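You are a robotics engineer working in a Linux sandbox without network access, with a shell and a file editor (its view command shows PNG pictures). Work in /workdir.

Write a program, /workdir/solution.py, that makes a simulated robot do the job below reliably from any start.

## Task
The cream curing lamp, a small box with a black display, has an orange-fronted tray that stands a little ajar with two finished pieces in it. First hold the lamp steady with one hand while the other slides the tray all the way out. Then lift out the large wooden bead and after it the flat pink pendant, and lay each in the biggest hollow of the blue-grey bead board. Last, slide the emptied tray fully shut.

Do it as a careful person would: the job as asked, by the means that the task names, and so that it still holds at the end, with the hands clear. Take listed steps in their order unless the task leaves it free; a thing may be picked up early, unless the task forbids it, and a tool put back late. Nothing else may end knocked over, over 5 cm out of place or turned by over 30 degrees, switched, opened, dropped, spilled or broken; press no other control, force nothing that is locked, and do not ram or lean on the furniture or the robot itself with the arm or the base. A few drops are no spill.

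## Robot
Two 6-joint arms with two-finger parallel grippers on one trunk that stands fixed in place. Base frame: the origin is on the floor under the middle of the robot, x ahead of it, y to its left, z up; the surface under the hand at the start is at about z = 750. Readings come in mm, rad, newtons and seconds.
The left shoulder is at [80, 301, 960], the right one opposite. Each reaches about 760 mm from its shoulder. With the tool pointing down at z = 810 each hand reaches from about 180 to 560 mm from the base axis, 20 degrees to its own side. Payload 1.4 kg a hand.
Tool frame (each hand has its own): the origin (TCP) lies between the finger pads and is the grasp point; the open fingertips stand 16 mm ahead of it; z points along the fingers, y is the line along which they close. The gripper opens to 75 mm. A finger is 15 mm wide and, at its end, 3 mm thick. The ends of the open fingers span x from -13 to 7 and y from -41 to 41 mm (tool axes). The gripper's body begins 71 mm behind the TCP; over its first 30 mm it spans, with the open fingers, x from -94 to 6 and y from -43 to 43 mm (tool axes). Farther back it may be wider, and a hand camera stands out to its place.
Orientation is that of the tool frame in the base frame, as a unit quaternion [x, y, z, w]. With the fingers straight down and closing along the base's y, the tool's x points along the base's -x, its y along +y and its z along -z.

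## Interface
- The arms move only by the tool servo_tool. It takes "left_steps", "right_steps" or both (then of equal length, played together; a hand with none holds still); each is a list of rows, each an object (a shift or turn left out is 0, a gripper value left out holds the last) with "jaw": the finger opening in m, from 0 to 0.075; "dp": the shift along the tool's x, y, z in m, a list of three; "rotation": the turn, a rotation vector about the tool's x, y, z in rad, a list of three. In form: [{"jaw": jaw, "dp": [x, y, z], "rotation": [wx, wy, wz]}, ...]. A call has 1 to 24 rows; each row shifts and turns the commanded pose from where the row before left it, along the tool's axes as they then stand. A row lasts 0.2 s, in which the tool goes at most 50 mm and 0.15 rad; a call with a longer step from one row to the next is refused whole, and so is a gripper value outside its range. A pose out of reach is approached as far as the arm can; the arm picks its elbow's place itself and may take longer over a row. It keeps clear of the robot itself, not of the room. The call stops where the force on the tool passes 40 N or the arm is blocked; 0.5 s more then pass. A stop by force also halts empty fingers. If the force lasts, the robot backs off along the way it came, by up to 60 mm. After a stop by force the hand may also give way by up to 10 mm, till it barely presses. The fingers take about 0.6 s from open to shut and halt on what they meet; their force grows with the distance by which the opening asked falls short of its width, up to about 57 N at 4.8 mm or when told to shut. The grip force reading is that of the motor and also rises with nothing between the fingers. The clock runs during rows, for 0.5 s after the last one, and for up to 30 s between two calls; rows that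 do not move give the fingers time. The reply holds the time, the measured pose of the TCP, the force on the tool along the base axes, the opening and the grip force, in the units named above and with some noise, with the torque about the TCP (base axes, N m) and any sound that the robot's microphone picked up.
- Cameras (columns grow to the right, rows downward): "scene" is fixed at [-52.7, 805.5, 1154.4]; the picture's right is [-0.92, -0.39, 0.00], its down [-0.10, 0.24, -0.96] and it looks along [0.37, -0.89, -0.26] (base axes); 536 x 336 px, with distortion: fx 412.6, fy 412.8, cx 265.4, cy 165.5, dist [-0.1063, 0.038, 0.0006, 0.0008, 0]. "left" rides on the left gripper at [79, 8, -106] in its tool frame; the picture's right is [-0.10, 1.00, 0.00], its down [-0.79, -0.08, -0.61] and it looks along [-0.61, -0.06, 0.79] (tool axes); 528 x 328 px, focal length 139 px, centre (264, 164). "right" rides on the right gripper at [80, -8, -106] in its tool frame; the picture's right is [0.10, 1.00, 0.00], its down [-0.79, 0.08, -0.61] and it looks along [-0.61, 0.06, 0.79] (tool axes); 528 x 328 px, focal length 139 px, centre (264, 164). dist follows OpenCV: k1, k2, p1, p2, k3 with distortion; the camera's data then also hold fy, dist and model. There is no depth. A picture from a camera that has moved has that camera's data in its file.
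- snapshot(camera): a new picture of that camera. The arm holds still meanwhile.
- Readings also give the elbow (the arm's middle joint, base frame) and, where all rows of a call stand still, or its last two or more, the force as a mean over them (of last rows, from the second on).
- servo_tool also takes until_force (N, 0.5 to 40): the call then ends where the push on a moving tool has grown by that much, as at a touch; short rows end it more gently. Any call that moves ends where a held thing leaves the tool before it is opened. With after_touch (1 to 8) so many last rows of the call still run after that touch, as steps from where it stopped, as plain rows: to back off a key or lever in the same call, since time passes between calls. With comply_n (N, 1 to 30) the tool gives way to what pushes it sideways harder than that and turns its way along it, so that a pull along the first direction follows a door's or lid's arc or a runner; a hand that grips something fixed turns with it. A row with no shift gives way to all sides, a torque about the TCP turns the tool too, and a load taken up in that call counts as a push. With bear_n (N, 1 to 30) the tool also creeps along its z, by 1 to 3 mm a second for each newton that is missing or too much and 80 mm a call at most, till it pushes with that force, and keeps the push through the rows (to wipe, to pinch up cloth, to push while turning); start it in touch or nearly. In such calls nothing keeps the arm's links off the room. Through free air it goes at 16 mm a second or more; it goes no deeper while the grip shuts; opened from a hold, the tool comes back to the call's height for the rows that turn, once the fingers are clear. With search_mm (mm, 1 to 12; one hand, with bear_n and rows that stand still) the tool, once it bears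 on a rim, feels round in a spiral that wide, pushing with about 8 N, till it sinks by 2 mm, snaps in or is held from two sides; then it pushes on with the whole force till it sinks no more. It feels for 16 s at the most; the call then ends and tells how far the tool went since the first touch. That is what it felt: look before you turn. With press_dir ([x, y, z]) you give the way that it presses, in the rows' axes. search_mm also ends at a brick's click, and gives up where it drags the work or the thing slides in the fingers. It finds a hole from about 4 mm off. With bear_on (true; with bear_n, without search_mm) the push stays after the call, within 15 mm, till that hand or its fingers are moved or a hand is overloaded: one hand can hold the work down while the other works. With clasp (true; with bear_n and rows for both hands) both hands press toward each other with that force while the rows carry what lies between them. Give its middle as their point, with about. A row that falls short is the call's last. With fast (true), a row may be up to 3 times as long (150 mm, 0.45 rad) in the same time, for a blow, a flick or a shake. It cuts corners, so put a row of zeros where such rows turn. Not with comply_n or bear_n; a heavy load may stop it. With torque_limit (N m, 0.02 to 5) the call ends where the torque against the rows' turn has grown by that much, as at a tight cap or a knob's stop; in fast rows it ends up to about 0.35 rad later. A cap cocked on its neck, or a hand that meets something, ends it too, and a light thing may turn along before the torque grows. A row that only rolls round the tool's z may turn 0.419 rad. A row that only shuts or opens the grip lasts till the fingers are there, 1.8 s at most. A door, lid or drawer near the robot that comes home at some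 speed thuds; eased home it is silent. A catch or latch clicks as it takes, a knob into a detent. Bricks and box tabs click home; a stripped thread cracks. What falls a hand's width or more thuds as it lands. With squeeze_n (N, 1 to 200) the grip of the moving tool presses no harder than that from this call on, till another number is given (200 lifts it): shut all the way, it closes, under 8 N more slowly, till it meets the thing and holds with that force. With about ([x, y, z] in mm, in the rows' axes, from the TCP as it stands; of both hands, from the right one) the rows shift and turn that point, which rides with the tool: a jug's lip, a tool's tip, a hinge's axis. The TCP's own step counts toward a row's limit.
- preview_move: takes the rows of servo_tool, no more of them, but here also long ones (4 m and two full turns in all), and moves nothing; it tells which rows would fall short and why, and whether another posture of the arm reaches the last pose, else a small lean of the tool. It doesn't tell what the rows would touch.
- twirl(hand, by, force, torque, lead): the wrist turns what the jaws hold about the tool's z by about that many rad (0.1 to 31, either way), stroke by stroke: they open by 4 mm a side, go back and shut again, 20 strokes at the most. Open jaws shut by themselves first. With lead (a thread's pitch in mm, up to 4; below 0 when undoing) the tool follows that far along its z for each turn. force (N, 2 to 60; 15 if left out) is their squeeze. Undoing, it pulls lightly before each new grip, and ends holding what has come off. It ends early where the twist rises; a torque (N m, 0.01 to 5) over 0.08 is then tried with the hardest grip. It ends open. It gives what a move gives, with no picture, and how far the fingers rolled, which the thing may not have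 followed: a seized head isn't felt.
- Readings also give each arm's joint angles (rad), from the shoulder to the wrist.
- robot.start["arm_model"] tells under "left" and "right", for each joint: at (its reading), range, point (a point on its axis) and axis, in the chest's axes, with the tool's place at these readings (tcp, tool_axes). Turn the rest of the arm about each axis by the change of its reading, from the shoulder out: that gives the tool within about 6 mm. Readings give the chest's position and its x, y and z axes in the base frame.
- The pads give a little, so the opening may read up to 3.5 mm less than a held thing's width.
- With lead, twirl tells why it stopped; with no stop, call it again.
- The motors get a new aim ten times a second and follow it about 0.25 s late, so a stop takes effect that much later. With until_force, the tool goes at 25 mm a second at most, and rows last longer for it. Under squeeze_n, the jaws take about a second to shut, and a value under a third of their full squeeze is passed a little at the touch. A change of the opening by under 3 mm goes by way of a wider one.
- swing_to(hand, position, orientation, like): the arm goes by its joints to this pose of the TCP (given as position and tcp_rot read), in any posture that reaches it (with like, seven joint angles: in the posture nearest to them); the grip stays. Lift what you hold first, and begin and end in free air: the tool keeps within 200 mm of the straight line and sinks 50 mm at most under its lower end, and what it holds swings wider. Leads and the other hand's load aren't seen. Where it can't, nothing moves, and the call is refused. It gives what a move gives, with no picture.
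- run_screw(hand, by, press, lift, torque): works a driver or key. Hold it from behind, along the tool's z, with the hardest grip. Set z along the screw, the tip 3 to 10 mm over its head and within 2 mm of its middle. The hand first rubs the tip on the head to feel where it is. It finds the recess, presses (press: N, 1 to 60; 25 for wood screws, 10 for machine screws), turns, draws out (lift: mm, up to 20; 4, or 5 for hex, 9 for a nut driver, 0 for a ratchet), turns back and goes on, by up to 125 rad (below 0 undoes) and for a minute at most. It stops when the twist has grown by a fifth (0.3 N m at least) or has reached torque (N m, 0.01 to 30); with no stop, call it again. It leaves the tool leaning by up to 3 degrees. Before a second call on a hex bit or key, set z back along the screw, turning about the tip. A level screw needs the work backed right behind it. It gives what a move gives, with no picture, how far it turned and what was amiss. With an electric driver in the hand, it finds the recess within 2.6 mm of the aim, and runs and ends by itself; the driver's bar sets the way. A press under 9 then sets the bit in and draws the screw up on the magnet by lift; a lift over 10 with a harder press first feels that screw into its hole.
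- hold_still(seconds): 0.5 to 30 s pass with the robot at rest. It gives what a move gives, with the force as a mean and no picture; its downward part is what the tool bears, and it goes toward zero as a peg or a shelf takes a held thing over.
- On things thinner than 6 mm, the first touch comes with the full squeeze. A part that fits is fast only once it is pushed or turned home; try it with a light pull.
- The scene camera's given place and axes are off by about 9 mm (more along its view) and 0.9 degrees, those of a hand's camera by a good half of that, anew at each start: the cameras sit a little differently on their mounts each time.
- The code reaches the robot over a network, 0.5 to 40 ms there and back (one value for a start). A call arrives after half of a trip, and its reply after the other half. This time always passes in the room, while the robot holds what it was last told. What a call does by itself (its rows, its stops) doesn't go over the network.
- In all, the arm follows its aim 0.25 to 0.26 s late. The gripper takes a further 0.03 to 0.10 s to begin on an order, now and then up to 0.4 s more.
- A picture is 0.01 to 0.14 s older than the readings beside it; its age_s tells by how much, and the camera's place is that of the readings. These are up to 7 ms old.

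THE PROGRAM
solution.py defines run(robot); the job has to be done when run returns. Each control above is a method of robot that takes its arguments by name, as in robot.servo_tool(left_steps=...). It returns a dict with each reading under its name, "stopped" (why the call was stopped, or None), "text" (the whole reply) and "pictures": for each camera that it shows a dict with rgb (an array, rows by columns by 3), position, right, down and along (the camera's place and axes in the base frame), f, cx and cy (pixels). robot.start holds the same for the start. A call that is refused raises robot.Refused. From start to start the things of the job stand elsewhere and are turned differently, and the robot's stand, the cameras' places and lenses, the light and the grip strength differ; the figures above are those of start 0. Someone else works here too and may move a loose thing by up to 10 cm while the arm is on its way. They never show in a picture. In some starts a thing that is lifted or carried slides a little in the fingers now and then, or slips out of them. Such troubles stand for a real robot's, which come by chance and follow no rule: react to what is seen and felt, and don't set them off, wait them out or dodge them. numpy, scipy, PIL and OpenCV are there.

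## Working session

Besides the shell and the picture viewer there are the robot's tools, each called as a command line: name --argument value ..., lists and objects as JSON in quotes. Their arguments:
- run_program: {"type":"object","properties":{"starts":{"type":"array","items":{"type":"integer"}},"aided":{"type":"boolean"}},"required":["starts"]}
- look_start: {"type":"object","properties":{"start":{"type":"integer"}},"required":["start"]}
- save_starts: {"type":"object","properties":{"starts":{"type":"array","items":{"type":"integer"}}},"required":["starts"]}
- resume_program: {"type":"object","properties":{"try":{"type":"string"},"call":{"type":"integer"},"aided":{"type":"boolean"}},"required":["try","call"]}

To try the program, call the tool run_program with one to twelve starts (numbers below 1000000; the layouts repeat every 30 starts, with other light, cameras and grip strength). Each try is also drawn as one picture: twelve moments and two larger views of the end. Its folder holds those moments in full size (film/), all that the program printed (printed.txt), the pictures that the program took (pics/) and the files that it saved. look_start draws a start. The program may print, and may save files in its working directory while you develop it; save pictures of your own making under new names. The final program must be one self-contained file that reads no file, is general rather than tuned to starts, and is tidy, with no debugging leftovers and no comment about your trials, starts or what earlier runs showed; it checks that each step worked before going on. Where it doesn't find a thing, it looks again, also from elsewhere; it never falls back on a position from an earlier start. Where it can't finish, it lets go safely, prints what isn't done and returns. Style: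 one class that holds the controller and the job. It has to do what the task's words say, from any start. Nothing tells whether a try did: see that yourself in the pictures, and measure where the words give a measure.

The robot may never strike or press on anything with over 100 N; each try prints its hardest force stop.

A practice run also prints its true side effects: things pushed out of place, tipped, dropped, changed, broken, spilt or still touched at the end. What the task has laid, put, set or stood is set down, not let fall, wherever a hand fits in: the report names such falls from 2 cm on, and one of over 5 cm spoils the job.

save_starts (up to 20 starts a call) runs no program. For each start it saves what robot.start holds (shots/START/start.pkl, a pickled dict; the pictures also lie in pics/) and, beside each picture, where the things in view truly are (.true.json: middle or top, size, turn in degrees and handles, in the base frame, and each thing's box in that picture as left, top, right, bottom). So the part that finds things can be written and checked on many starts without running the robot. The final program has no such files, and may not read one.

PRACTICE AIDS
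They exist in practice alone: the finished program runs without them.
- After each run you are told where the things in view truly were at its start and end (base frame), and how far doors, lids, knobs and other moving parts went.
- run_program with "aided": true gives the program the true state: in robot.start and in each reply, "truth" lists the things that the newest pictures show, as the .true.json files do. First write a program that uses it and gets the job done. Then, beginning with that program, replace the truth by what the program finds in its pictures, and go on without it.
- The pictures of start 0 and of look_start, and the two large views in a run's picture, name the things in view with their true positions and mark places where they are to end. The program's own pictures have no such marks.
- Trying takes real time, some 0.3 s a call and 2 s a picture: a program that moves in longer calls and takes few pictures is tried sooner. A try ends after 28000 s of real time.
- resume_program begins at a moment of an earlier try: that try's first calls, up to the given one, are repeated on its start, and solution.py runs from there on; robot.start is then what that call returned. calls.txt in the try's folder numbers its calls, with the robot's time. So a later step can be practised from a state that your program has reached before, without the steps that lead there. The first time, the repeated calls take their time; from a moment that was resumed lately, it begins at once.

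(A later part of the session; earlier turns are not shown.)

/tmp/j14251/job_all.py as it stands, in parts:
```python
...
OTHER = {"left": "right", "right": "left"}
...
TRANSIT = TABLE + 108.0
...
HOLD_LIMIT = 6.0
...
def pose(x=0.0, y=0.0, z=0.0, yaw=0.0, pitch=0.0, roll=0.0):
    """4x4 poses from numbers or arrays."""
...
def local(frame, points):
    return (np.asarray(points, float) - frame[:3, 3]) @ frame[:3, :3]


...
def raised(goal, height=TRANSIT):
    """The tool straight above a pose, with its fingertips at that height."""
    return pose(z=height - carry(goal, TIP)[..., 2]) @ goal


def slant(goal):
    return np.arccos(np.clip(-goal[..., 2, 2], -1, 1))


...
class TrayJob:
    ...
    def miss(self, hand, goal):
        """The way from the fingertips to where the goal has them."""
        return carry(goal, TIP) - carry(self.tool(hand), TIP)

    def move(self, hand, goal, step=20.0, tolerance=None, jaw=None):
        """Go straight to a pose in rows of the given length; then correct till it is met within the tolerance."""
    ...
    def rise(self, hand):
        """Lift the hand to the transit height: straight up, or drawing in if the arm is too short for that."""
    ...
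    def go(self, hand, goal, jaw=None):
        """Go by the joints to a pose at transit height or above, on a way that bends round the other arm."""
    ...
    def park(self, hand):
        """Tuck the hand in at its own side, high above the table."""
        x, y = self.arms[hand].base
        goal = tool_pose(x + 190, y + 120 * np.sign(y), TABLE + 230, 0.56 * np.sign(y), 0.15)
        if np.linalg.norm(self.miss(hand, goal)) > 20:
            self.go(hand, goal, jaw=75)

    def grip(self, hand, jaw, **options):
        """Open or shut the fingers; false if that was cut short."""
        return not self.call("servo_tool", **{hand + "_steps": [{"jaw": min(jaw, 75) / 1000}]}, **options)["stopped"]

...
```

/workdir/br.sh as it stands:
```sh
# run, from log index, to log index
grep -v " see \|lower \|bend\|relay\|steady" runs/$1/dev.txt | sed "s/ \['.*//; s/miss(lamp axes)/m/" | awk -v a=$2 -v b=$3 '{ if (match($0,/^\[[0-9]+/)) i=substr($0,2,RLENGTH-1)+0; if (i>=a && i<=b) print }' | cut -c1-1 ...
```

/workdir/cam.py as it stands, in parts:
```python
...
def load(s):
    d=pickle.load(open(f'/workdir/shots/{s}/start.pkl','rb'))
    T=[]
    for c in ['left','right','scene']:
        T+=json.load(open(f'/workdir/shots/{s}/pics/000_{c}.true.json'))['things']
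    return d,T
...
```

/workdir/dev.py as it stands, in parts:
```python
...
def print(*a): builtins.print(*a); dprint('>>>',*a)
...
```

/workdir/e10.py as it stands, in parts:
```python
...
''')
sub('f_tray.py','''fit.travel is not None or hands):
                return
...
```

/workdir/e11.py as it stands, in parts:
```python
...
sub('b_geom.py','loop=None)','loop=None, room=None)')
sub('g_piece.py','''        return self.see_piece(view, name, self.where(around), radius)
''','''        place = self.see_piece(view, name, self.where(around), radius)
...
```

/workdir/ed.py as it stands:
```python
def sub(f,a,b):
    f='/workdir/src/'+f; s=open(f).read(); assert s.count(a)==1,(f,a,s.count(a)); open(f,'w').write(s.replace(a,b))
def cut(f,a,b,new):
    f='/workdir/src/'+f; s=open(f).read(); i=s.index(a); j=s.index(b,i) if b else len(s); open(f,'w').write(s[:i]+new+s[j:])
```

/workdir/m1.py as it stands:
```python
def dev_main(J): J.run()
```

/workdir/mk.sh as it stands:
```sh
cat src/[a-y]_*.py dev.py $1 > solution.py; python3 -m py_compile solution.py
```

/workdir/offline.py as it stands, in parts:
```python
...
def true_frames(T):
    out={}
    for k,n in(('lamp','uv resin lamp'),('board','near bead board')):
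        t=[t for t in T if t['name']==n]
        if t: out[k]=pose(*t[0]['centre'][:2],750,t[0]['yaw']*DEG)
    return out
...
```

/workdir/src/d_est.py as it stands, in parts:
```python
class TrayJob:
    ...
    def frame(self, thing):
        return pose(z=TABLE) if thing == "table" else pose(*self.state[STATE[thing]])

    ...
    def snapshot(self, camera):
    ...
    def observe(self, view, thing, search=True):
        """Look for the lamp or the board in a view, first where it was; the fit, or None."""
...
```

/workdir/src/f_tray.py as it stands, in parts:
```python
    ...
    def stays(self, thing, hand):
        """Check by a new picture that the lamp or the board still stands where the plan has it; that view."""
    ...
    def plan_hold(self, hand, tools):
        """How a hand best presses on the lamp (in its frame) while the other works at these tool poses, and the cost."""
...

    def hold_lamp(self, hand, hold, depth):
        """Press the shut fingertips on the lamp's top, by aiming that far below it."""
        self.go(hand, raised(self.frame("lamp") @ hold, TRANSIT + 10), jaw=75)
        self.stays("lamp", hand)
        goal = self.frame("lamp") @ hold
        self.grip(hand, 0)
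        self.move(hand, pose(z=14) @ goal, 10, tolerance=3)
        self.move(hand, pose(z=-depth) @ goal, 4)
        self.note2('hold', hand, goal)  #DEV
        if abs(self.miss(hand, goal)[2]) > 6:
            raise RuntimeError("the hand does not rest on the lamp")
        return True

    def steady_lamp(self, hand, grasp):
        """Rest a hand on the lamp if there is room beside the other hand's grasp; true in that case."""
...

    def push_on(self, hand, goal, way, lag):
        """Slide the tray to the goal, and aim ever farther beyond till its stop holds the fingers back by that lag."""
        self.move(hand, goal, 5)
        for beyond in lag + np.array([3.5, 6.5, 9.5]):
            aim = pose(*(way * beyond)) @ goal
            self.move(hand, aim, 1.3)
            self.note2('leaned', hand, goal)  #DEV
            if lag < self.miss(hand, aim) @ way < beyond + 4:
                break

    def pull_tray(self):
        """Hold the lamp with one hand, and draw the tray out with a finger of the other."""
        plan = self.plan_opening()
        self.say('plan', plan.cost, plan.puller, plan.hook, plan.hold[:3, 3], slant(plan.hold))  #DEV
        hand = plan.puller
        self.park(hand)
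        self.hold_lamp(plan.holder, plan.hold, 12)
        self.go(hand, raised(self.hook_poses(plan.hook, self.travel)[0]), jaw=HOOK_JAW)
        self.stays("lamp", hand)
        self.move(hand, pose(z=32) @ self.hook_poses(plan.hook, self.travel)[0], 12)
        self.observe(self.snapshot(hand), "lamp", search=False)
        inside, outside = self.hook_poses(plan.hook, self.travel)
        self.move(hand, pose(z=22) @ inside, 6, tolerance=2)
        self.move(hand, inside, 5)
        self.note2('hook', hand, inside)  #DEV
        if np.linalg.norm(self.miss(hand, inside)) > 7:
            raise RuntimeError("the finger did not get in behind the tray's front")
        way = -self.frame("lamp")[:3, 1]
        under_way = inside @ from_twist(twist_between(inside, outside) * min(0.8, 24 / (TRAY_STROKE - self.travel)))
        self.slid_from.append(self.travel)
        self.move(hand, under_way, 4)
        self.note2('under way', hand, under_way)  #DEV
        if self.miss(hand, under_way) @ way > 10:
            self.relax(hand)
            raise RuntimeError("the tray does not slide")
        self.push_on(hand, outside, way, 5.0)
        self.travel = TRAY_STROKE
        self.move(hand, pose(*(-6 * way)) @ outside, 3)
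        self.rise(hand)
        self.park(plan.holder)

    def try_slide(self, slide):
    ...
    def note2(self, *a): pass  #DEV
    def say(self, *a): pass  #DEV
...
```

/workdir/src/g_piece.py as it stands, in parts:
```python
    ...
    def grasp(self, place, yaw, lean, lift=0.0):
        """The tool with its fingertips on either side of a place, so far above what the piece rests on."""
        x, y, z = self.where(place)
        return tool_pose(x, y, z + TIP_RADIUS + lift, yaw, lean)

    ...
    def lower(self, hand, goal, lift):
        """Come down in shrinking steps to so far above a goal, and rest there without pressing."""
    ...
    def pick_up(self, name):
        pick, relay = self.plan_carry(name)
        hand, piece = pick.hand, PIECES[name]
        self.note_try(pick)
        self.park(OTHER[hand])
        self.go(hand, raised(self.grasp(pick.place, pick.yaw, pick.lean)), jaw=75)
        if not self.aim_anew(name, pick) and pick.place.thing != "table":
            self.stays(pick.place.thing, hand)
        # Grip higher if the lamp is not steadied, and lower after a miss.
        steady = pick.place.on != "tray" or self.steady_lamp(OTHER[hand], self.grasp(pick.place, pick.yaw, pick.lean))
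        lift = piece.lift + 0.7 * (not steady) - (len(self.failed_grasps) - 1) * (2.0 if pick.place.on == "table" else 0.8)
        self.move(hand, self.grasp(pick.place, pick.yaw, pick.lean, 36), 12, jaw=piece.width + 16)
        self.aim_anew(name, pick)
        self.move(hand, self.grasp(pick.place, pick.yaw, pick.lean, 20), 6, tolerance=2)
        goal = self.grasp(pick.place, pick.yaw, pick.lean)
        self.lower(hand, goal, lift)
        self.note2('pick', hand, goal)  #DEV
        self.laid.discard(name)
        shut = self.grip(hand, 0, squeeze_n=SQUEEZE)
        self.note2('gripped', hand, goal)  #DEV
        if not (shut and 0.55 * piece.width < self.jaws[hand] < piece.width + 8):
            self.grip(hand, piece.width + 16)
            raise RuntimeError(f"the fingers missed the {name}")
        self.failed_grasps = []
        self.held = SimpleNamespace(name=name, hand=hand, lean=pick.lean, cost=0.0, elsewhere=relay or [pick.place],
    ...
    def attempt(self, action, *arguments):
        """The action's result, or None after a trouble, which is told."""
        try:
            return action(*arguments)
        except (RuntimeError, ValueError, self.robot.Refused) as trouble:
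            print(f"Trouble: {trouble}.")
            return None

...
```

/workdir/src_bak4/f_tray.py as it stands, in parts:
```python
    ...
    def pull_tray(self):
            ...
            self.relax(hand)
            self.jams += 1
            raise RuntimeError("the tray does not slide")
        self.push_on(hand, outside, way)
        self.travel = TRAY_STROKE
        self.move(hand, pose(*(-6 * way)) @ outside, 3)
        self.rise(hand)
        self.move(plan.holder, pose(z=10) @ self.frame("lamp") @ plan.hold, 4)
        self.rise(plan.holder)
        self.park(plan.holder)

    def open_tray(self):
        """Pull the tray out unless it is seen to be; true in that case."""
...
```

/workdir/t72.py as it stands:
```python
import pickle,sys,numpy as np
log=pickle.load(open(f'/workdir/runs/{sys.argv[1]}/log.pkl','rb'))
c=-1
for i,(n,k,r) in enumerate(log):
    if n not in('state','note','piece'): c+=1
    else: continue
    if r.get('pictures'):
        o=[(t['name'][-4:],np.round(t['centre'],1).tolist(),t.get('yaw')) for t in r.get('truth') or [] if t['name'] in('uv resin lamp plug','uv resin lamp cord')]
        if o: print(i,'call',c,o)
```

```bash
cd /workdir; python3 - <<'EOF'
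from offline import *
from cam import load
for s in (5,13,22,23,27,14,21,2,17,20):
    d,T=load(s); F=true_frames(T)
    L=F['lamp']; o='%2d'%s
    for t in T:
        if 'cord' in t['name']: o+=' cord '+str(local(L,t['corners']).round().tolist())+' top %s'%t['top_z']; break
    for t in T:
        if 'plug' in t['name']: o+=' plug '+str(local(L,t['centre']).round().tolist())+' tilt %s z %s'%(t['tilt'],t['foot_top_z']); break
    print(o)
EOF
python3 t72.py 064_start343; grep -h "hold \|leaned\|under way\|pick \|front " runs/064_start343/dev.txt | sed 's/miss(lamp axes)/m/' | cut -c1-110
```

```text
 5 cord [[-35.0, -120.0, 31.0], [-29.0, -116.0, 30.0], [-30.0, 61.0, 18.0], [-36.0, 60.0, 14.0]] top 781.0 plug [-60.0, -138.0, 23.0] tilt 15 z [746.0, 800.0]
13 cord [[-67.0, 50.0, 15.0], [-31.0, 60.0, 18.0], [-65.0, 128.0, 36.0], [-111.0, 106.0, 30.0]] top 791.0 plug [-85.0, 106.0, 21.0] tilt 1 z [750.0, 793.0]
22 cord [[-72.0, 34.0, 9.0], [-30.0, 61.0, 18.0], [-86.0, 112.0, 38.0], [-121.0, 84.0, 33.0]] top 795.0 plug [-96.0, 87.0, 21.0] tilt 1 z [750.0, 793.0]
23 cord [[-98.0, 91.0, 5.0], [-31.0, 62.0, 18.0], [-36.0, 137.0, 35.0], [-96.0, 125.0, 24.0]] top 791.0 plug [-64.0, 123.0, 21.0] tilt 1 z [750.0, 793.0]
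27 cord [[-58.0, 90.0, 4.0], [-29.0, 61.0, 18.0], [8.0, 128.0, 37.0], [-29.0, 155.0, 34.0]] top 795.0 plug [-21.0, 131.0, 21.0] tilt 1 z [750.0, 793.0]
14
21 cord [[46.0, 100.0, 16.0], [38.0, 119.0, 29.0], [-35.0, 66.0, 10.0], [-36.0, 61.0, 14.0]] top 784.0 plug [26.0, 98.0, 21.0] tilt 3 z [749.0, 794.0]
 2 cord [[-47.0, 75.0, 8.0], [-30.0, 61.0, 18.0], [19.0, 118.0, 44.0], [-20.0, 156.0, 26.0]] top 803.0 plug [-10.0, 127.0, 21.0] tilt 18 z [744.0, 799.0]
17 cord [[-41.0, 64.0, 10.0], [-30.0, 61.0, 18.0], [-35.0, 151.0, 41.0], [-68.0, 123.0, 31.0]] top 801.0 plug [-89.0, 100.0, 21.0] tilt 4 z [749.0, 794.0]
20 cord [[-49.0, 74.0, 8.0], [-31.0, 61.0, 18.0], [15.0, 126.0, 47.0], [-30.0, 156.0, 27.0]] top 801.0 plug [-18.0, 128.0, 21.0] tilt 12 z [746.0, 797.0]
0 call 0 [('plug', [385.0, -9.0, 771.0], -90.0), ('cord', [398.0, 9.0, 772.0], None)]
12 call 6 [('plug', [385.0, -9.0, 771.0], -90.0), ('cord', [398.0, 9.0, 772.0], None)]
17 call 10 [('plug', [385.0, -9.0, 771.0], -90.0), ('cord', [398.0, 9.0, 772.0], None)]
23 call 15 [('cord', [398.0, 9.0, 772.0], None), ('plug', [385.0, -9.0, 771.0], -90.0)]
26 call 17 [('cord', [398.0, 9.0, 772.0], None), ('plug', [385.0, -9.0, 771.0], -90.0)]
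31 call 21 [('cord', [398.0, 9.0, 772.0], None), ('plug', [385.0, -9.0, 771.0], -90.0)]
38 call 26 [('cord', [398.0, 9.0, 772.0], None), ('plug', [385.0, -9.0, 771.0], -90.0)]
41 call 28 [('cord', [398.0, 9.0, 772.0], None), ('plug', [385.0, -9.0, 771.0], -90.0)]
60 call 42 [('cord', [398.0, 9.0, 772.0], None), ('plug', [385.0, -9.0, 771.0], -90.0)]
63 call 44 [('cord', [398.0, 9.0, 772.0], None), ('plug', [385.0, -9.0, 771.0], -90.0)]
70 call 47 [('plug', [385.0, -9.0, 771.0], -90.0), ('cord', [398.0, 9.0, 772.0], None)]
74 call 50 [('cord', [398.0, 9.0, 772.0], None), ('plug', [385.0, -9.0, 771.0], -90.0)]
79 call 53 [('cord', [398.0, 9.0, 772.0], None), ('plug', [385.0, -9.0, 771.0], -90.0)]
85 call 57 [('cord', [398.0, 9.0, 772.0], None), ('plug', [385.0, -9.0, 771.0], -90.0)]
88 call 59 [('cord', [398.0, 9.0, 772.0], None), ('plug', [385.0, -9.0, 771.0], -90.0)]
107 call 73 [('cord', [398.0, 9.0, 772.0], None), ('plug', [385.0, -9.0, 771.0], -90.0)]
124 call 85 [('cord', [398.0, 9.0, 772.0], None), ('plug', [385.0, -9.0, 771.0], -90.0)]
133 call 90 [('cord', [398.0, 9.0, 772.0], None), ('plug', [385.0, -9.0, 771.0], -90.0)]
137 call 93 [('cord', [398.0, 9.0, 772.0], None), ('plug', [385.0, -9.0, 771.0], -90.0)]
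151 call 103 [('plug', [385.0, -9.0, 771.0], -90.0), ('cord', [398.0, 9.0, 772.0], None)]
155 call 105 [('plug', [385.0, -9.0, 771.0], -90.0), ('cord', [398.0, 9.0, 772.0], None)]
169 call 115 [('plug', [385.0, -9.0, 771.0], -90.0)]
177 call 119 [('cord', [398.0, 9.0, 772.0], None), ('plug', [385.0, -9.0, 771.0], -90.0)]
183 call 121 [('cord', [398.0, 9.0, 772.0], None), ('plug', [385.0, -9.0, 771.0], -90.0)]
186 call 123 [('cord', [398.0, 9.0, 772.0], None), ('plug', [385.0, -9.0, 771.0], -90.0)]
189 call 124 [('cord', [398.0, 9.0, 772.0], None), ('plug', [385.0, -9.0, 771.0], -90.0)]
192 call 126 [('cord', [398.0, 9.0, 772.0], None), ('plug', [385.0, -9.0, 771.0], -90.0)]
198 call 130 [('cord', [398.0, 9.0, 772.0], None), ('plug', [385.0, -9.0, 771.0], -90.0)]
201 call 132 [('cord', [398.0, 9.0, 772.0], None), ('plug', [385.0, -9.0, 771.0], -90.0)]
220 call 146 [('cord', [398.0, 9.0, 772.0], None), ('plug', [385.0, -9.0, 771.0], -90.0)]
237 call 159 [('plug', [385.0, -9.0, 771.0], -90.0), ('cord', [398.0, 9.0, 772.0], None)]
246 call 164 [('cord', [398.0, 9.0, 772.0], None), ('plug', [385.0, -9.0, 771.0], -90.0)]
250 call 167 [('cord', [398.0, 9.0, 772.0], None), ('plug', [385.0, -9.0, 771.0], -90.0)]
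271 call 182 [('plug', [385.0, -9.0, 771.0], -90.0), ('cord', [398.0, 9.0, 772.0], None)]
275 call 184 [('plug', [385.0, -9.0, 771.0], -90.0), ('cord', [398.0, 9.0, 772.0], None)]
289 call 194 [('plug', [385.0, -9.0, 771.0], -90.0), ('cord', [398.0, 9.0, 772.0], None)]
297 call 198 [('cord', [398.0, 9.0, 772.0], None), ('plug', [385.0, -9.0, 771.0], -90.0)]
300 call 200 [('cord', [398.0, 9.0, 772.0], None), ('plug', [385.0, -9.0, 771.0], -90.0)]
314 call 211 [('cord', [398.0, 6.0, 771.0], None), ('plug', [350.0, 8.0, 777.0], -170.0)]
317 call 213 [('cord', [398.0, 6.0, 771.0], None), ('plug', [350.0, 8.0, 777.0], -170.0)]
330 call 223 [('cord', [398.0, 6.0, 771.0], None), ('plug', [350.0, 9.0, 777.0], -170.0)]
333 call 225 [('cord', [398.0, 6.0, 771.0], None), ('plug', [350.0, 9.0, 777.0], -170.0)]
345 call 234 [('cord', [398.0, 6.0, 771.0], None), ('plug', [350.0, 9.0, 777.0], -170.0)]
[35 t62] hold right m [ 0.1 -0.2  0.3] F [1.1 0.9 7.7] slant 14.2 w 0.0
[46 t73] under way left m [-0.3 -2.5  0. ] F [6.1 3.9 0.1] slant 3.1 w 40.0
[49 t79] leaned left m [0.  4.1 0.1] F [ 4.9  4.5 -0.1] slant 2.0 w 40.3
[51 t82] leaned left m [0.3 4.1 0.6] F [3.7 5.  0.5] slant 2.0 w 40.3
[83 t130] hold right m [0.4 0.5 0.3] F [-1.1 -2.6  6. ] slant 9.1 w 0.0
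[95 t137] pick left m [-0.   0.6 -4.2] F [2.2 0.3 1.5] slant 17.2 w 35.1
[144 t200] pick right m [ 0.5  1.2 -3.4] F [-2.6 -7.1 -0.9] slant 17.2 w 35.1
[196 t266] hold right m [-0.3  0.8 -0.9] F [0.9 4.6 3.7] slant 16.8 w 0.0
[208 t276] pick left m [ 0.1  2.6 -1.4] F [5.2 2.2 1. ] slant 17.2 w 47.7
[263 t348] pick right m [-0.8  0.5 -3. ] F [-1.2 -1.9 -0.4] slant 22.9 w 43.7
[305 t403] front left m [-0.4  1.2 -1.3] F [-0.8 -0.7  1.3] slant 20.2 w 0.0
[309 t412] leaned left m [1.3 2.1 0.8] F [-4.1 -4.7 -0.8] slant 22.8 w 0.0
[322 t431] front left m [ 0.3  0.5 -2.3] F [4.4 2.1 1.6] slant 18.0 w 0.0
[325 t435] leaned left m [1.7 2.6 0. ] F [-5.  -4.7 -0.2] slant 16.7 w 0.0
[337 t454] front left m [ 0.   1.2 -0.7] F [-3.6 -1.9  1.3] slant 17.4 w 0.0
[340 t458] leaned left m [-1.   1.6  2.1] F [-3.2 -5.3 -1.8] slant 18.8 w 0.0
```

```bash
cd /workdir; cat > e_tmp.py <<'EOF'
from ed import *
cut('f_tray.py','    def hold_lamp(self','    def push_on(self',
'''    def poise(self, hand, hold):
        """Bring the shut fingertips just above their place on the lamp's top."""
        self.go(hand, raised(self.frame("lamp") @ hold, TRANSIT + 10), jaw=75)
        self.stays("lamp", hand)
        self.grip(hand, 0)
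        self.move(hand, pose(z=14) @ self.frame("lamp") @ hold, 10, tolerance=3)
        return True

    def hold_lamp(self, hand, hold, depth):
        """Press on the lamp by aiming that far below its top.  It creeps under a load, so holds are kept short."""
        goal = self.frame("lamp") @ hold
        self.move(hand, pose(z=-depth) @ goal, 4)
        self.note2('hold', hand, goal)  #DEV
        if abs(self.miss(hand, goal)[2]) > 6:
            raise RuntimeError("the hand does not rest on the lamp")
        return True

    def poise_beside(self, hand, grasp):
        """Poise a hand over the lamp if there is room beside the other hand's grasp; its hold, or None."""
        hold, cost = self.plan_hold(hand, grasp[None])
        self.say('steady', hand, cost, hold[:3, 3], slant(hold))  #DEV
        if not (cost < HOLD_LIMIT and self.attempt(self.poise, hand, hold)):
            hold = None
            self.park(hand)
        self.observe(self.snapshot(OTHER[hand]), "lamp", search=False)
        return hold

''')
sub('f_tray.py','''        self.hold_lamp(plan.holder, plan.hold, 12)
''','''        self.poise(plan.holder, plan.hold)
''')
sub('f_tray.py','''        self.move(hand, inside, 5)
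''','''        self.hold_lamp(plan.holder, plan.hold, 12)
        self.move(hand, inside, 5)
''')
sub('f_tray.py','''        self.rise(hand)
        self.park(plan.holder)''','''        self.rise(plan.holder)
        self.note2('let go', hand, outside)  #DEV
        self.rise(hand)
        self.park(plan.holder)''')
sub('g_piece.py','''        # Grip higher if the lamp is not steadied, and lower after a miss.
        steady = pick.place.on != "tray" or self.steady_lamp(OTHER[hand], self.grasp(pick.place, pick.yaw, pick.lean))
        lift = piece.lift + 0.7 * (not steady) - (len(self.failed_grasps) - 1) * (2.0 if pick.place.on == "table" else 0.8)
''','''        in_tray = pick.place.on == "tray"
        hold = self.poise_beside(OTHER[hand], self.grasp(pick.place, pick.yaw, pick.lean)) if in_tray else None
''')
sub('g_piece.py','''        goal = self.grasp(pick.place, pick.yaw, pick.lean)
        self.lower(hand, goal, lift)
''','''        # Grip higher if the lamp is not steadied, and lower after a miss.
        steady = not in_tray or hold is not None and self.attempt(self.hold_lamp, OTHER[hand], hold, 8)
        lift = piece.lift + 0.7 * (not steady) - (len(self.failed_grasps) - 1) * (2.0 if pick.place.on == "table" else 0.8)
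        goal = self.grasp(pick.place, pick.yaw, pick.lean)
        self.lower(hand, goal, lift)
''')
sub('g_piece.py','''20), 5)
        self.rise(hand)
''','''20), 5)
        self.rise(OTHER[hand])
        self.note2('let go', hand, goal)  #DEV
        self.rise(hand)
''')
EOF
python3 e_tmp.py; sh mk.sh m1.py; sed -n '/def pick_up/,/def check_hold/p' src/g_piece.py; sed -n '/def pull_tray/,/def try_slide/p' src/f_tray.py
```

```text
    def pick_up(self, name):
        pick, relay = self.plan_carry(name)
        hand, piece = pick.hand, PIECES[name]
        self.note_try(pick)
        self.park(OTHER[hand])
        self.go(hand, raised(self.grasp(pick.place, pick.yaw, pick.lean)), jaw=75)
        if not self.aim_anew(name, pick) and pick.place.thing != "table":
            self.stays(pick.place.thing, hand)
        in_tray = pick.place.on == "tray"
        hold = self.poise_beside(OTHER[hand], self.grasp(pick.place, pick.yaw, pick.lean)) if in_tray else None
        self.move(hand, self.grasp(pick.place, pick.yaw, pick.lean, 36), 12, jaw=piece.width + 16)
        self.aim_anew(name, pick)
        self.move(hand, self.grasp(pick.place, pick.yaw, pick.lean, 20), 6, tolerance=2)
        # Grip higher if the lamp is not steadied, and lower after a miss.
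        steady = not in_tray or hold is not None and self.attempt(self.hold_lamp, OTHER[hand], hold, 8)
        lift = piece.lift + 0.7 * (not steady) - (len(self.failed_grasps) - 1) * (2.0 if pick.place.on == "table" else 0.8)
        goal = self.grasp(pick.place, pick.yaw, pick.lean)
        self.lower(hand, goal, lift)
        self.note2('pick', hand, goal)  #DEV
        self.laid.discard(name)
        shut = self.grip(hand, 0, squeeze_n=SQUEEZE)
        self.note2('gripped', hand, goal)  #DEV
        if not (shut and 0.55 * piece.width < self.jaws[hand] < piece.width + 8):
            self.grip(hand, piece.width + 16)
            raise RuntimeError(f"the fingers missed the {name}")
        self.failed_grasps = []
        self.held = SimpleNamespace(name=name, hand=hand, lean=pick.lean, cost=0.0, elsewhere=relay or [pick.place],
                                    lift=np.clip(-self.miss(hand, goal)[2], 0, 6), leeway=7.0)
        self.move(hand, self.grasp(pick.place, pick.yaw, pick.lean, 20), 5)
        self.rise(OTHER[hand])
        self.note2('let go', hand, goal)  #DEV
        self.rise(hand)
        self.check_hold()
        self.park(OTHER[hand])

    def check_hold(self):
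    def pull_tray(self):
        """Hold the lamp with one hand, and draw the tray out with a finger of the other."""
        plan = self.plan_opening()
        self.say('plan', plan.cost, plan.puller, plan.hook, plan.hold[:3, 3], slant(plan.hold))  #DEV
        hand = plan.puller
        self.park(hand)
        self.poise(plan.holder, plan.hold)
        self.go(hand, raised(self.hook_poses(plan.hook, self.travel)[0]), jaw=HOOK_JAW)
        self.stays("lamp", hand)
        self.move(hand, pose(z=32) @ self.hook_poses(plan.hook, self.travel)[0], 12)
        self.observe(self.snapshot(hand), "lamp", search=False)
        inside, outside = self.hook_poses(plan.hook, self.travel)
        self.move(hand, pose(z=22) @ inside, 6, tolerance=2)
        self.hold_lamp(plan.holder, plan.hold, 12)
        self.move(hand, inside, 5)
        self.note2('hook', hand, inside)  #DEV
        if np.linalg.norm(self.miss(hand, inside)) > 7:
            raise RuntimeError("the finger did not get in behind the tray's front")
        way = -self.frame("lamp")[:3, 1]
        under_way = inside @ from_twist(twist_between(inside, outside) * min(0.8, 24 / (TRAY_STROKE - self.travel)))
        self.slid_from.append(self.travel)
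        self.move(hand, under_way, 4)
        self.note2('under way', hand, under_way)  #DEV
        if self.miss(hand, under_way) @ way > 10:
            self.relax(hand)
            raise RuntimeError("the tray does not slide")
        self.push_on(hand, outside, way, 5.0)
        self.travel = TRAY_STROKE
        self.move(hand, pose(*(-6 * way)) @ outside, 3)
        self.rise(plan.holder)
        self.note2('let go', hand, outside)  #DEV
        self.rise(hand)
        self.park(plan.holder)

    def try_slide(self, slide):
```

run_program --starts '[327,353,323,177,314,321]' --aided true

```text
start 327: the program ran to its end; ended at 456 s after 225 calls; force stops 0; side effects: none; picture: runs/066_start327/film.png
truly, at the start (base frame, mm): uv resin lamp middle [322.0, -11.0, 790.0], turned 153.0 degrees; uv lamp tray middle [341.0, 27.0, 768.0], slid to 20.0 (shut 0.0, open 95.0); large wooden bead middle [361.0, 17.0, 771.0], turned 153.0 degrees; near bead board big well top [274.0, -395.0, 754.0], turned -180.0 degrees; resin pendant middle [325.0, 29.0, 766.0], turned 153.0 degrees; uv lamp start key middle [300.0, 34.0, 829.0], slid to -0.0 (shut 0.0, open 2.0); uv resin lamp plug middle [281.0, -137.0, 771.0], turned -134.0 degrees; uv resin lamp cord middle [303.0, -133.0, 770.0]; white triangle scoop middle [368.0, -307.0, 770.0], turned 26.0 degrees; near bead board middle [274.0, -350.0, 757.0], turned -180.0 degrees; clear elastic spool middle [175.0, -332.0, 770.0], turned 180.0 degrees; metal bangle middle [555.0, -117.0, 753.0], turned -135.0 degrees; resin pendant middle [613.0, -41.0, 752.0], turned -105.0 degrees; cleaner start key middle [660.0, -224.0, 801.0], slid to -0.0 (shut 0.0, open 2.0)
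truly, at the end (base frame, mm): uv resin lamp middle [322.0, -11.0, 790.0], turned 153.0 degrees; uv lamp tray middle [332.0, 9.0, 768.0], slid to -0.0 (shut 0.0, open 95.0); large wooden bead middle [294.0, -394.0, 761.0], turned 28.0 degrees; near bead board big well top [274.0, -395.0, 754.0], turned -180.0 degrees; resin pendant middle [258.0, -394.0, 756.0], turned -86.0 degrees; near bead board middle [274.0, -350.0, 757.0], turned -180.0 degrees; clear elastic spool middle [175.0, -332.0, 770.0], turned 180.0 degrees; white triangle scoop middle [368.0, -307.0, 770.0], turned 26.0 degrees; pouch drawstring middle [211.0, -540.0, 753.0]; hair claw jaw middle [142.0, -532.0, 767.0], turned to -0.0 degrees (shut 0.0, open 38.0); orange segment hair claw middle [144.0, -530.0, 757.0], turned -135.0 degrees; cotton drawstring pouch middle [143.0, -543.0, 752.0], its own corners [[133.0, -467.0, 756.0], [65.0, -538.0, 756.0], [144.0, -616.0, 750.0], [211.0, -557.0, 752.0]], 100% lying open; pouch drawstring middle [124.0, -614.0, 752.0]; uv resin lamp plug middle [281.0, -137.0, 771.0], turned -134.0 degrees; long steel tweezers middle [530.0, -531.0, 780.0], turned 2.0 degrees; uv resin lamp cord middle [303.0, -133.0, 770.0]
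truly, parts that move: uv lamp tray slides from 0 (shut) to 95 (open) mm: 20 at the start, -0 to 95 on the way, -0 at the end; uv lamp start key slides from 0 (shut) to 2 (open) mm: -0 at the start, -0 to -0 on the way, -0 at the end; cleaner start key slides from 0 (shut) to 2 (open) mm: -0 at the start, -0 to -0 on the way, -0 at the end; tweezer arm turns from 0 (shut) to 8 (open) degrees: -0 at the start, -0 to -0 on the way, -0 at the end; hair claw jaw turns from 0 (shut) to 38 (open) degrees: -0 at the start, -0 to -0 on the way, -0 at the end; dial turns from 0 (shut) to 355 (open) degrees: 0 at the start, 0 to 0 on the way, 0 at the end; cleaner lid turns from 0 (shut) to 102 (open) degrees: -0 at the start, -0 to -0 on the way, -0 at the end
Trouble: the fingers missed the pendant.
The job is done.

start 353: the program ran to its end; ended at 395 s after 193 calls; force stops 0; side effects: none; picture: runs/066_start353/film.png
truly, at the start (base frame, mm): uv resin lamp middle [273.0, -35.0, 790.0], turned 118.0 degrees; uv lamp tray middle [310.0, -15.0, 768.0], slid to 20.0 (shut 0.0, open 95.0); large wooden bead middle [320.0, -35.0, 771.0], turned 118.0 degrees; near bead board big well top [218.0, -365.0, 754.0], turned -35.0 degrees; resin pendant middle [298.0, -5.0, 766.0], turned 118.0 degrees; uv lamp start key middle [280.0, 14.0, 829.0], slid to -0.0 (shut 0.0, open 2.0); clear elastic spool middle [263.0, -472.0, 770.0], turned -35.0 degrees; uv resin lamp plug middle [194.0, -149.0, 771.0], turned -134.0 degrees; uv resin lamp cord middle [214.0, -148.0, 770.0]; near bead board middle [192.0, -402.0, 757.0], turned -35.0 degrees; metal bangle middle [520.0, -152.0, 753.0], turned -135.0 degrees; cleaner start key middle [624.0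, -260.0, 801.0], slid to -0.0 (shut 0.0, open 2.0); long steel tweezers middle [495.0, -566.0, 780.0], turned 2.0 degrees; pouch drawstring middle [176.0, -576.0, 753.0]; tweezer arm middle [494.0, -577.0, 780.0], turned to -0.0 degrees (shut 0.0, open 8.0); pine bead tray middle [484.0, -574.0, 763.0], turned -135.0 degrees
truly, at the end (base frame, mm): uv resin lamp middle [273.0, -35.0, 790.0], turned 118.0 degrees; uv lamp tray middle [292.0, -25.0, 768.0], slid to -0.0 (shut 0.0, open 95.0); large wooden bead middle [234.0, -377.0, 761.0], turned 137.0 degrees; near bead board big well top [218.0, -365.0, 754.0], turned -34.0 degrees; resin pendant middle [202.0, -352.0, 756.0], turned -37.0 degrees; clear elastic spool middle [263.0, -472.0, 770.0], turned -35.0 degrees; near bead board middle [192.0, -402.0, 757.0], turned -34.0 degrees; pouch drawstring middle [176.0, -576.0, 753.0]; hair claw jaw middle [107.0, -567.0, 767.0], turned to -0.0 degrees (shut 0.0, open 38.0); orange segment hair claw middle [109.0, -566.0, 757.0], turned -135.0 degrees; cotton drawstring pouch middle [108.0, -579.0, 752.0], its own corners [[98.0, -502.0, 756.0], [30.0, -573.0, 756.0], [108.0, -652.0, 750.0], [175.0, -592.0, 752.0]], 100% lying open; long steel tweezers middle [495.0, -566.0, 780.0], turned 2.0 degrees; uv resin lamp plug middle [194.0, -149.0, 771.0], turned -134.0 degrees; tweezer arm middle [494.0, -577.0, 780.0], turned to -0.0 degrees (shut 0.0, open 8.0); uv resin lamp cord middle [214.0, -148.0, 770.0]; pine bead tray middle [484.0, -574.0, 763.0], turned -135.0 degrees
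truly, parts that move: uv lamp tray slides from 0 (shut) to 95 (open) mm: 20 at the start, -0 to 95 on the way, -0 at the end; uv lamp start key slides from 0 (shut) to 2 (open) mm: -0 at the start, -0 to -0 on the way, -0 at the end; cleaner start key slides from 0 (shut) to 2 (open) mm: -0 at the start, -0 to -0 on the way, -0 at the end; tweezer arm turns from 0 (shut) to 8 (open) degrees: -0 at the start, -0 to -0 on the way, -0 at the end; hair claw jaw turns from 0 (shut) to 38 (open) degrees: -0 at the start, -0 to -0 on the way, -0 at the end; cleaner lid turns from 0 (shut) to 102 (open) degrees: -0 at the start, -0 to -0 on the way, -0 at the end; dial turns from 0 (shut) to 355 (open) degrees: 0 at the start, 0 to 0 on the way, 0 at the end
Trouble: the fingers missed the pendant.
The job is done.

start 323: the program ran to its end; ended at 413 s after 203 calls; force stops 0; side effects: none; picture: runs/066_start323/film.png
truly, at the start (base frame, mm): uv resin lamp middle [273.0, -35.0, 790.0], turned 118.0 degrees; uv lamp tray middle [310.0, -15.0, 768.0], slid to 20.0 (shut 0.0, open 95.0); large wooden bead middle [320.0, -35.0, 771.0], turned 118.0 degrees; near bead board big well top [218.0, -365.0, 754.0], turned -35.0 degrees; resin pendant middle [298.0, -5.0, 766.0], turned 118.0 degrees; uv lamp start key middle [280.0, 14.0, 829.0], slid to -0.0 (shut 0.0, open 2.0); uv resin lamp plug middle [194.0, -149.0, 771.0], turned -134.0 degrees; uv resin lamp cord middle [214.0, -148.0, 770.0]; clear elastic spool middle [263.0, -472.0, 770.0], turned -35.0 degrees; near bead board middle [192.0, -402.0, 757.0], turned -35.0 degrees; metal bangle middle [520.0, -152.0, 753.0], turned -135.0 degrees; cleaner start key middle [624.0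, -260.0, 801.0], slid to -0.0 (shut 0.0, open 2.0); long steel tweezers middle [495.0, -566.0, 780.0], turned 2.0 degrees; pouch drawstring middle [176.0, -576.0, 753.0]; tweezer arm middle [494.0, -577.0, 780.0], turned to -0.0 degrees (shut 0.0, open 8.0); pine bead tray middle [484.0, -574.0, 763.0], turned -135.0 degrees
truly, at the end (base frame, mm): uv resin lamp middle [273.0, -35.0, 790.0], turned 118.0 degrees; uv lamp tray middle [292.0, -25.0, 768.0], slid to -0.0 (shut 0.0, open 95.0); large wooden bead middle [235.0, -376.0, 761.0], turned 137.0 degrees; near bead board big well top [218.0, -365.0, 754.0], turned -34.0 degrees; resin pendant middle [198.0, -352.0, 756.0], turned 54.0 degrees; clear elastic spool middle [263.0, -472.0, 770.0], turned -35.0 degrees; near bead board middle [192.0, -402.0, 757.0], turned -34.0 degrees; pouch drawstring middle [176.0, -576.0, 753.0]; hair claw jaw middle [107.0, -567.0, 767.0], turned to -0.0 degrees (shut 0.0, open 38.0); orange segment hair claw middle [109.0, -566.0, 757.0], turned -135.0 degrees; cotton drawstring pouch middle [108.0, -579.0, 752.0], its own corners [[98.0, -502.0, 756.0], [30.0, -573.0, 756.0], [108.0, -652.0, 750.0], [175.0, -592.0, 752.0]], 100% lying open; long steel tweezers middle [495.0, -566.0, 780.0], turned 2.0 degrees; uv resin lamp plug middle [194.0, -149.0, 771.0], turned -134.0 degrees; tweezer arm middle [494.0, -577.0, 780.0], turned to -0.0 degrees (shut 0.0, open 8.0); uv resin lamp cord middle [214.0, -148.0, 770.0]; pine bead tray middle [484.0, -574.0, 763.0], turned -135.0 degrees
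truly, parts that move: uv lamp tray slides from 0 (shut) to 95 (open) mm: 20 at the start, -0 to 95 on the way, -0 at the end; uv lamp start key slides from 0 (shut) to 2 (open) mm: -0 at the start, -0 to -0 on the way, -0 at the end; cleaner start key slides from 0 (shut) to 2 (open) mm: -0 at the start, -0 to -0 on the way, -0 at the end; tweezer arm turns from 0 (shut) to 8 (open) degrees: -0 at the start, -0 to -0 on the way, -0 at the end; hair claw jaw turns from 0 (shut) to 38 (open) degrees: -0 at the start, -0 to -0 on the way, -0 at the end; cleaner lid turns from 0 (shut) to 102 (open) degrees: -0 at the start, -0 to -0 on the way, -0 at the end; dial turns from 0 (shut) to 355 (open) degrees: 0 at the start, 0 to 0 on the way, 0 at the end
Trouble: the fingers missed the pendant.
The job is done.

start 177: the program ran to its end; ended at 523 s after 264 calls; force stops 0; side effects: none; picture: runs/066_start177/film.png
truly, at the start (base frame, mm): uv resin lamp middle [322.0, -11.0, 790.0], turned 153.0 degrees; uv lamp tray middle [341.0, 27.0, 768.0], slid to 20.0 (shut 0.0, open 95.0); large wooden bead middle [361.0, 17.0, 771.0], turned 153.0 degrees; near bead board big well top [274.0, -395.0, 754.0], turned -180.0 degrees; resin pendant middle [325.0, 29.0, 766.0], turned 153.0 degrees; uv lamp start key middle [300.0, 34.0, 829.0], slid to -0.0 (shut 0.0, open 2.0); uv resin lamp plug middle [281.0, -137.0, 771.0], turned -134.0 degrees; uv resin lamp cord middle [303.0, -133.0, 770.0]; white triangle scoop middle [368.0, -307.0, 770.0], turned 26.0 degrees; near bead board middle [274.0, -350.0, 757.0], turned -180.0 degrees; clear elastic spool middle [175.0, -332.0, 770.0], turned 180.0 degrees; metal bangle middle [555.0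, -117.0, 753.0], turned -135.0 degrees; resin pendant middle [613.0, -41.0, 752.0], turned -105.0 degrees; cleaner start key middle [660.0, -224.0, 801.0], slid to -0.0 (shut 0.0, open 2.0); resin pendant middle [645.0, -24.0, 752.0], turned -130.0 degrees
truly, at the end (base frame, mm): uv resin lamp middle [322.0, -11.0, 790.0], turned 153.0 degrees; uv lamp tray middle [332.0, 9.0, 768.0], slid to -0.0 (shut 0.0, open 95.0); large wooden bead middle [295.0, -395.0, 761.0], turned 47.0 degrees; near bead board big well top [274.0, -395.0, 754.0], turned -180.0 degrees; resin pendant middle [254.0, -393.0, 756.0], turned 13.0 degrees; near bead board middle [274.0, -350.0, 757.0], turned -180.0 degrees; clear elastic spool middle [176.0, -332.0, 770.0], turned 180.0 degrees; white triangle scoop middle [368.0, -307.0, 770.0], turned 26.0 degrees; pouch drawstring middle [211.0, -540.0, 753.0]; hair claw jaw middle [142.0, -532.0, 767.0], turned to -0.0 degrees (shut 0.0, open 38.0); orange segment hair claw middle [144.0, -530.0, 757.0], turned -135.0 degrees; cotton drawstring pouch middle [143.0, -543.0, 752.0], its own corners [[133.0, -467.0, 756.0], [65.0, -538.0, 756.0], [144.0, -616.0, 750.0], [211.0, -556.0, 752.0]], 100% lying open; pouch drawstring middle [124.0, -614.0, 752.0]; uv resin lamp plug middle [281.0, -137.0, 771.0], turned -134.0 degrees; long steel tweezers middle [530.0, -531.0, 780.0], turned 2.0 degrees; uv resin lamp cord middle [303.0, -133.0, 770.0]
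truly, parts that move: uv lamp tray slides from 0 (shut) to 95 (open) mm: 20 at the start, -0 to 95 on the way, -0 at the end; uv lamp start key slides from 0 (shut) to 2 (open) mm: -0 at the start, -0 to -0 on the way, -0 at the end; cleaner start key slides from 0 (shut) to 2 (open) mm: -0 at the start, -0 to -0 on the way, -0 at the end; hair claw jaw turns from 0 (shut) to 38 (open) degrees: -0 at the start, -0 to -0 on the way, -0 at the end; tweezer arm turns from 0 (shut) to 8 (open) degrees: -0 at the start, -0 to -0 on the way, -0 at the end; cleaner lid turns from 0 (shut) to 102 (open) degrees: -0 at the start, -0 to -0 on the way, -0 at the end; dial turns from 0 (shut) to 355 (open) degrees: 0 at the start, 0 to 0 on the way, 0 at the end
Trouble: the right hand was stopped: stopped in row 3 (right hand): the held thing left the tool; the commanded pose is now the measured one.
Trouble: the pendant slipped out of the fingers.
Trouble: the fingers missed the pendant.
Trouble: the fingers missed the pendant.
The job is done.

start 314: the program ran to its end; ended at 359 s after 175 calls; force stops 0; side effects: none; picture: runs/066_start314/film.png
truly, at the start (base frame, mm): uv resin lamp middle [535.0, 115.0, 790.0], turned -59.0 degrees; uv lamp tray middle [499.0, 93.0, 768.0], slid to 20.0 (shut 0.0, open 95.0); large wooden bead middle [488.0, 112.0, 771.0], turned -59.0 degrees; near bead board big well top [630.0, -165.0, 754.0], turned -126.0 degrees; resin pendant middle [511.0, 83.0, 766.0], turned -59.0 degrees; hair claw jaw middle [425.0, -320.0, 767.0], turned to -0.0 degrees (shut 0.0, open 38.0); clear elastic spool middle [521.0, -207.0, 770.0], turned -126.0 degrees; lid middle [304.0, -410.0, 815.0], turned -135.0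 degrees; orange segment hair claw middle [427.0, -318.0, 757.0], turned -135.0 degrees; cotton drawstring pouch middle [426.0, -331.0, 752.0], its own corners [[416.0, -254.0, 756.0], [348.0, -325.0, 756.0], [427.0, -404.0, 750.0], [494.0, -344.0, 752.0]], 100% lying open; uv lamp start key middle [530.0, 65.0, 829.0], slid to -0.0 (shut 0.0, open 2.0); jar of blue pony beads middle [304.0, -410.0, 784.0], turned -135.0 degrees; pouch drawstring middle [494.0, -328.0, 753.0]; near bead board middle [594.0, -138.0, 757.0], turned -126.0 degrees; pouch drawstring middle [407.0, -401.0, 752.0]; lid middle [251.0, -463.0, 815.0], turned -135.0 degrees
truly, at the end (base frame, mm): uv resin lamp middle [536.0, 115.0, 790.0], turned -59.0 degrees; uv lamp tray middle [517.0, 104.0, 768.0], slid to -0.0 (shut 0.0, open 95.0); large wooden bead middle [615.0, -188.0, 761.0], turned -77.0 degrees; near bead board big well top [630.0, -165.0, 754.0], turned -126.0 degrees; resin pendant middle [635.0, -156.0, 756.0], turned -96.0 degrees; lid middle [251.0, -463.0, 815.0], turned -135.0 degrees; lid middle [304.0, -410.0, 815.0], turned -135.0 degrees; jar of lilac round beads middle [251.0, -463.0, 784.0], turned -135.0 degrees; jar of blue pony beads middle [304.0, -410.0, 784.0], turned -135.0 degrees; teaspoon middle [318.0, -481.0, 757.0], turned -131.0 degrees; kitchen scale middle [184.0, -629.0, 759.0], turned -135.0 degrees; hair claw jaw middle [425.0, -320.0, 767.0], turned to -0.0 degrees (shut 0.0, open 38.0); kitchen scale tare button middle [84.0, -607.0, 769.0], slid to -0.0 (shut 0.0, open 2.0); cotton drawstring pouch middle [426.0, -331.0, 752.0], its own corners [[416.0, -254.0, 756.0], [348.0, -325.0, 756.0], [427.0, -404.0, 750.0], [494.0, -344.0, 752.0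]], 100% lying open; orange segment hair claw middle [427.0, -318.0, 757.0], turned -135.0 degrees; jade bead strand middle [431.0, -616.0, 760.0]
truly, parts that move: uv lamp tray slides from 0 (shut) to 95 (open) mm: 20 at the start, -0 to 95 on the way, -0 at the end; hair claw jaw turns from 0 (shut) to 38 (open) degrees: -0 at the start, -0 to -0 on the way, -0 at the end; uv lamp start key slides from 0 (shut) to 2 (open) mm: -0 at the start, -0 to -0 on the way, -0 at the end; tweezer arm turns from 0 (shut) to 8 (open) degrees: -0 at the start, -0 to -0 on the way, -0 at the end; kitchen scale tare button slides from 0 (shut) to 2 (open) mm: -0 at the start, -0 to -0 on the way, -0 at the end
The job is done.

start 321: the program ran to its end; ended at 273 s after 146 calls; force stops 0; side effects: none; picture: runs/066_start321/film.png
truly, at the start (base frame, mm): uv resin lamp middle [392.0, -23.0, 790.0], turned -11.0 degrees; uv lamp tray middle [384.0, -64.0, 768.0], slid to 20.0 (shut 0.0, open 95.0); large wooden bead middle [362.0, -60.0, 771.0], turned -10.0 degrees; near bead board big well top [638.0, -171.0, 754.0], turned -90.0 degrees; resin pendant middle [399.0, -61.0, 766.0], turned -10.0 degrees; uv lamp start key middle [426.0, -60.0, 829.0], slid to -0.0 (shut 0.0, open 2.0); uv resin lamp cord middle [419.0, 66.0, 769.0]; uv resin lamp plug middle [436.0, 68.0, 771.0], turned -92.0 degrees; clear elastic spool middle [576.0, -269.0, 770.0], turned -90.0 degrees; white triangle scoop middle [550.0, -77.0, 770.0], turned 116.0 degrees; near bead board middle [593.0, -171.0, 757.0], turned -90.0 degrees; hair claw jaw middle [576.0, -376.0, 767.0], turned to -0.0 degrees (shut 0.0, open 38.0); orange segment hair claw middle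 [577.0, -373.0, 757.0], turned -90.0 degrees; cotton drawstring pouch middle [585.0, -383.0, 752.0], its own corners [[524.0, -336.0, 756.0], [526.0, -434.0, 756.0], [637.0, -434.0, 750.0], [642.0, -345.0, 752.0]], 100% lying open; metal bangle middle [575.0, 210.0, 753.0], turned -90.0 degrees; lid middle [555.0, -525.0, 815.0], turned -90.0 degrees
truly, at the end (base frame, mm): uv resin lamp middle [392.0, -23.0, 790.0], turned -11.0 degrees; uv lamp tray middle [388.0, -44.0, 768.0], slid to 0.0 (shut 0.0, open 95.0); large wooden bead middle [639.0, -150.0, 761.0], turned 30.0 degrees; near bead board big well top [638.0, -171.0, 754.0], turned -90.0 degrees; resin pendant middle [639.0, -188.0, 756.0], turned -57.0 degrees; lid middle [555.0, -525.0, 815.0], turned -90.0 degrees; jar of blue pony beads middle [555.0, -525.0, 784.0], turned -90.0 degrees; lid middle [555.0, -600.0, 815.0], turned -90.0 degrees; hair claw jaw middle [576.0, -376.0, 767.0], turned to -0.0 degrees (shut 0.0, open 38.0); orange segment hair claw middle [577.0, -373.0, 757.0], turned -90.0 degrees; cotton drawstring pouch middle [585.0, -383.0, 752.0], its own corners [[524.0, -336.0, 756.0], [526.0, -434.0, 756.0], [637.0, -434.0, 750.0], [642.0, -345.0, 752.0]], 100% lying open; jar of lilac round beads middle [555.0, -600.0, 784.0], turned -90.0 degrees; resin pendant middle [573.0, 339.0, 752.0], turned -85.0 degrees; resin pendant middle [563.0, 304.0, 752.0], turned -60.0 degrees; clear elastic spool middle [576.0, -269.0, 770.0], turned -90.0 degrees; dial middle [560.0, 620.0, 798.0], turned to 0.0 degrees (shut 0.0, open 355.0)
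truly, parts that move: uv lamp tray slides from 0 (shut) to 95 (open) mm: 20 at the start, -0 to 95 on the way, 0 at the end; uv lamp start key slides from 0 (shut) to 2 (open) mm: -0 at the start, -0 to -0 on the way, -0 at the end; hair claw jaw turns from 0 (shut) to 38 (open) degrees: -0 at the start, -0 to -0 on the way, -0 at the end; dial turns from 0 (shut) to 355 (open) degrees: 0 at the start, 0 to 0 on the way, 0 at the end; cleaner start key slides from 0 (shut) to 2 (open) mm: -0 at the start, -0 to -0 on the way, -0 at the end; tweezer arm turns from 0 (shut) to 8 (open) degrees: -0 at the start, -0 to -0 on the way, -0 at the end
The job is done.
```

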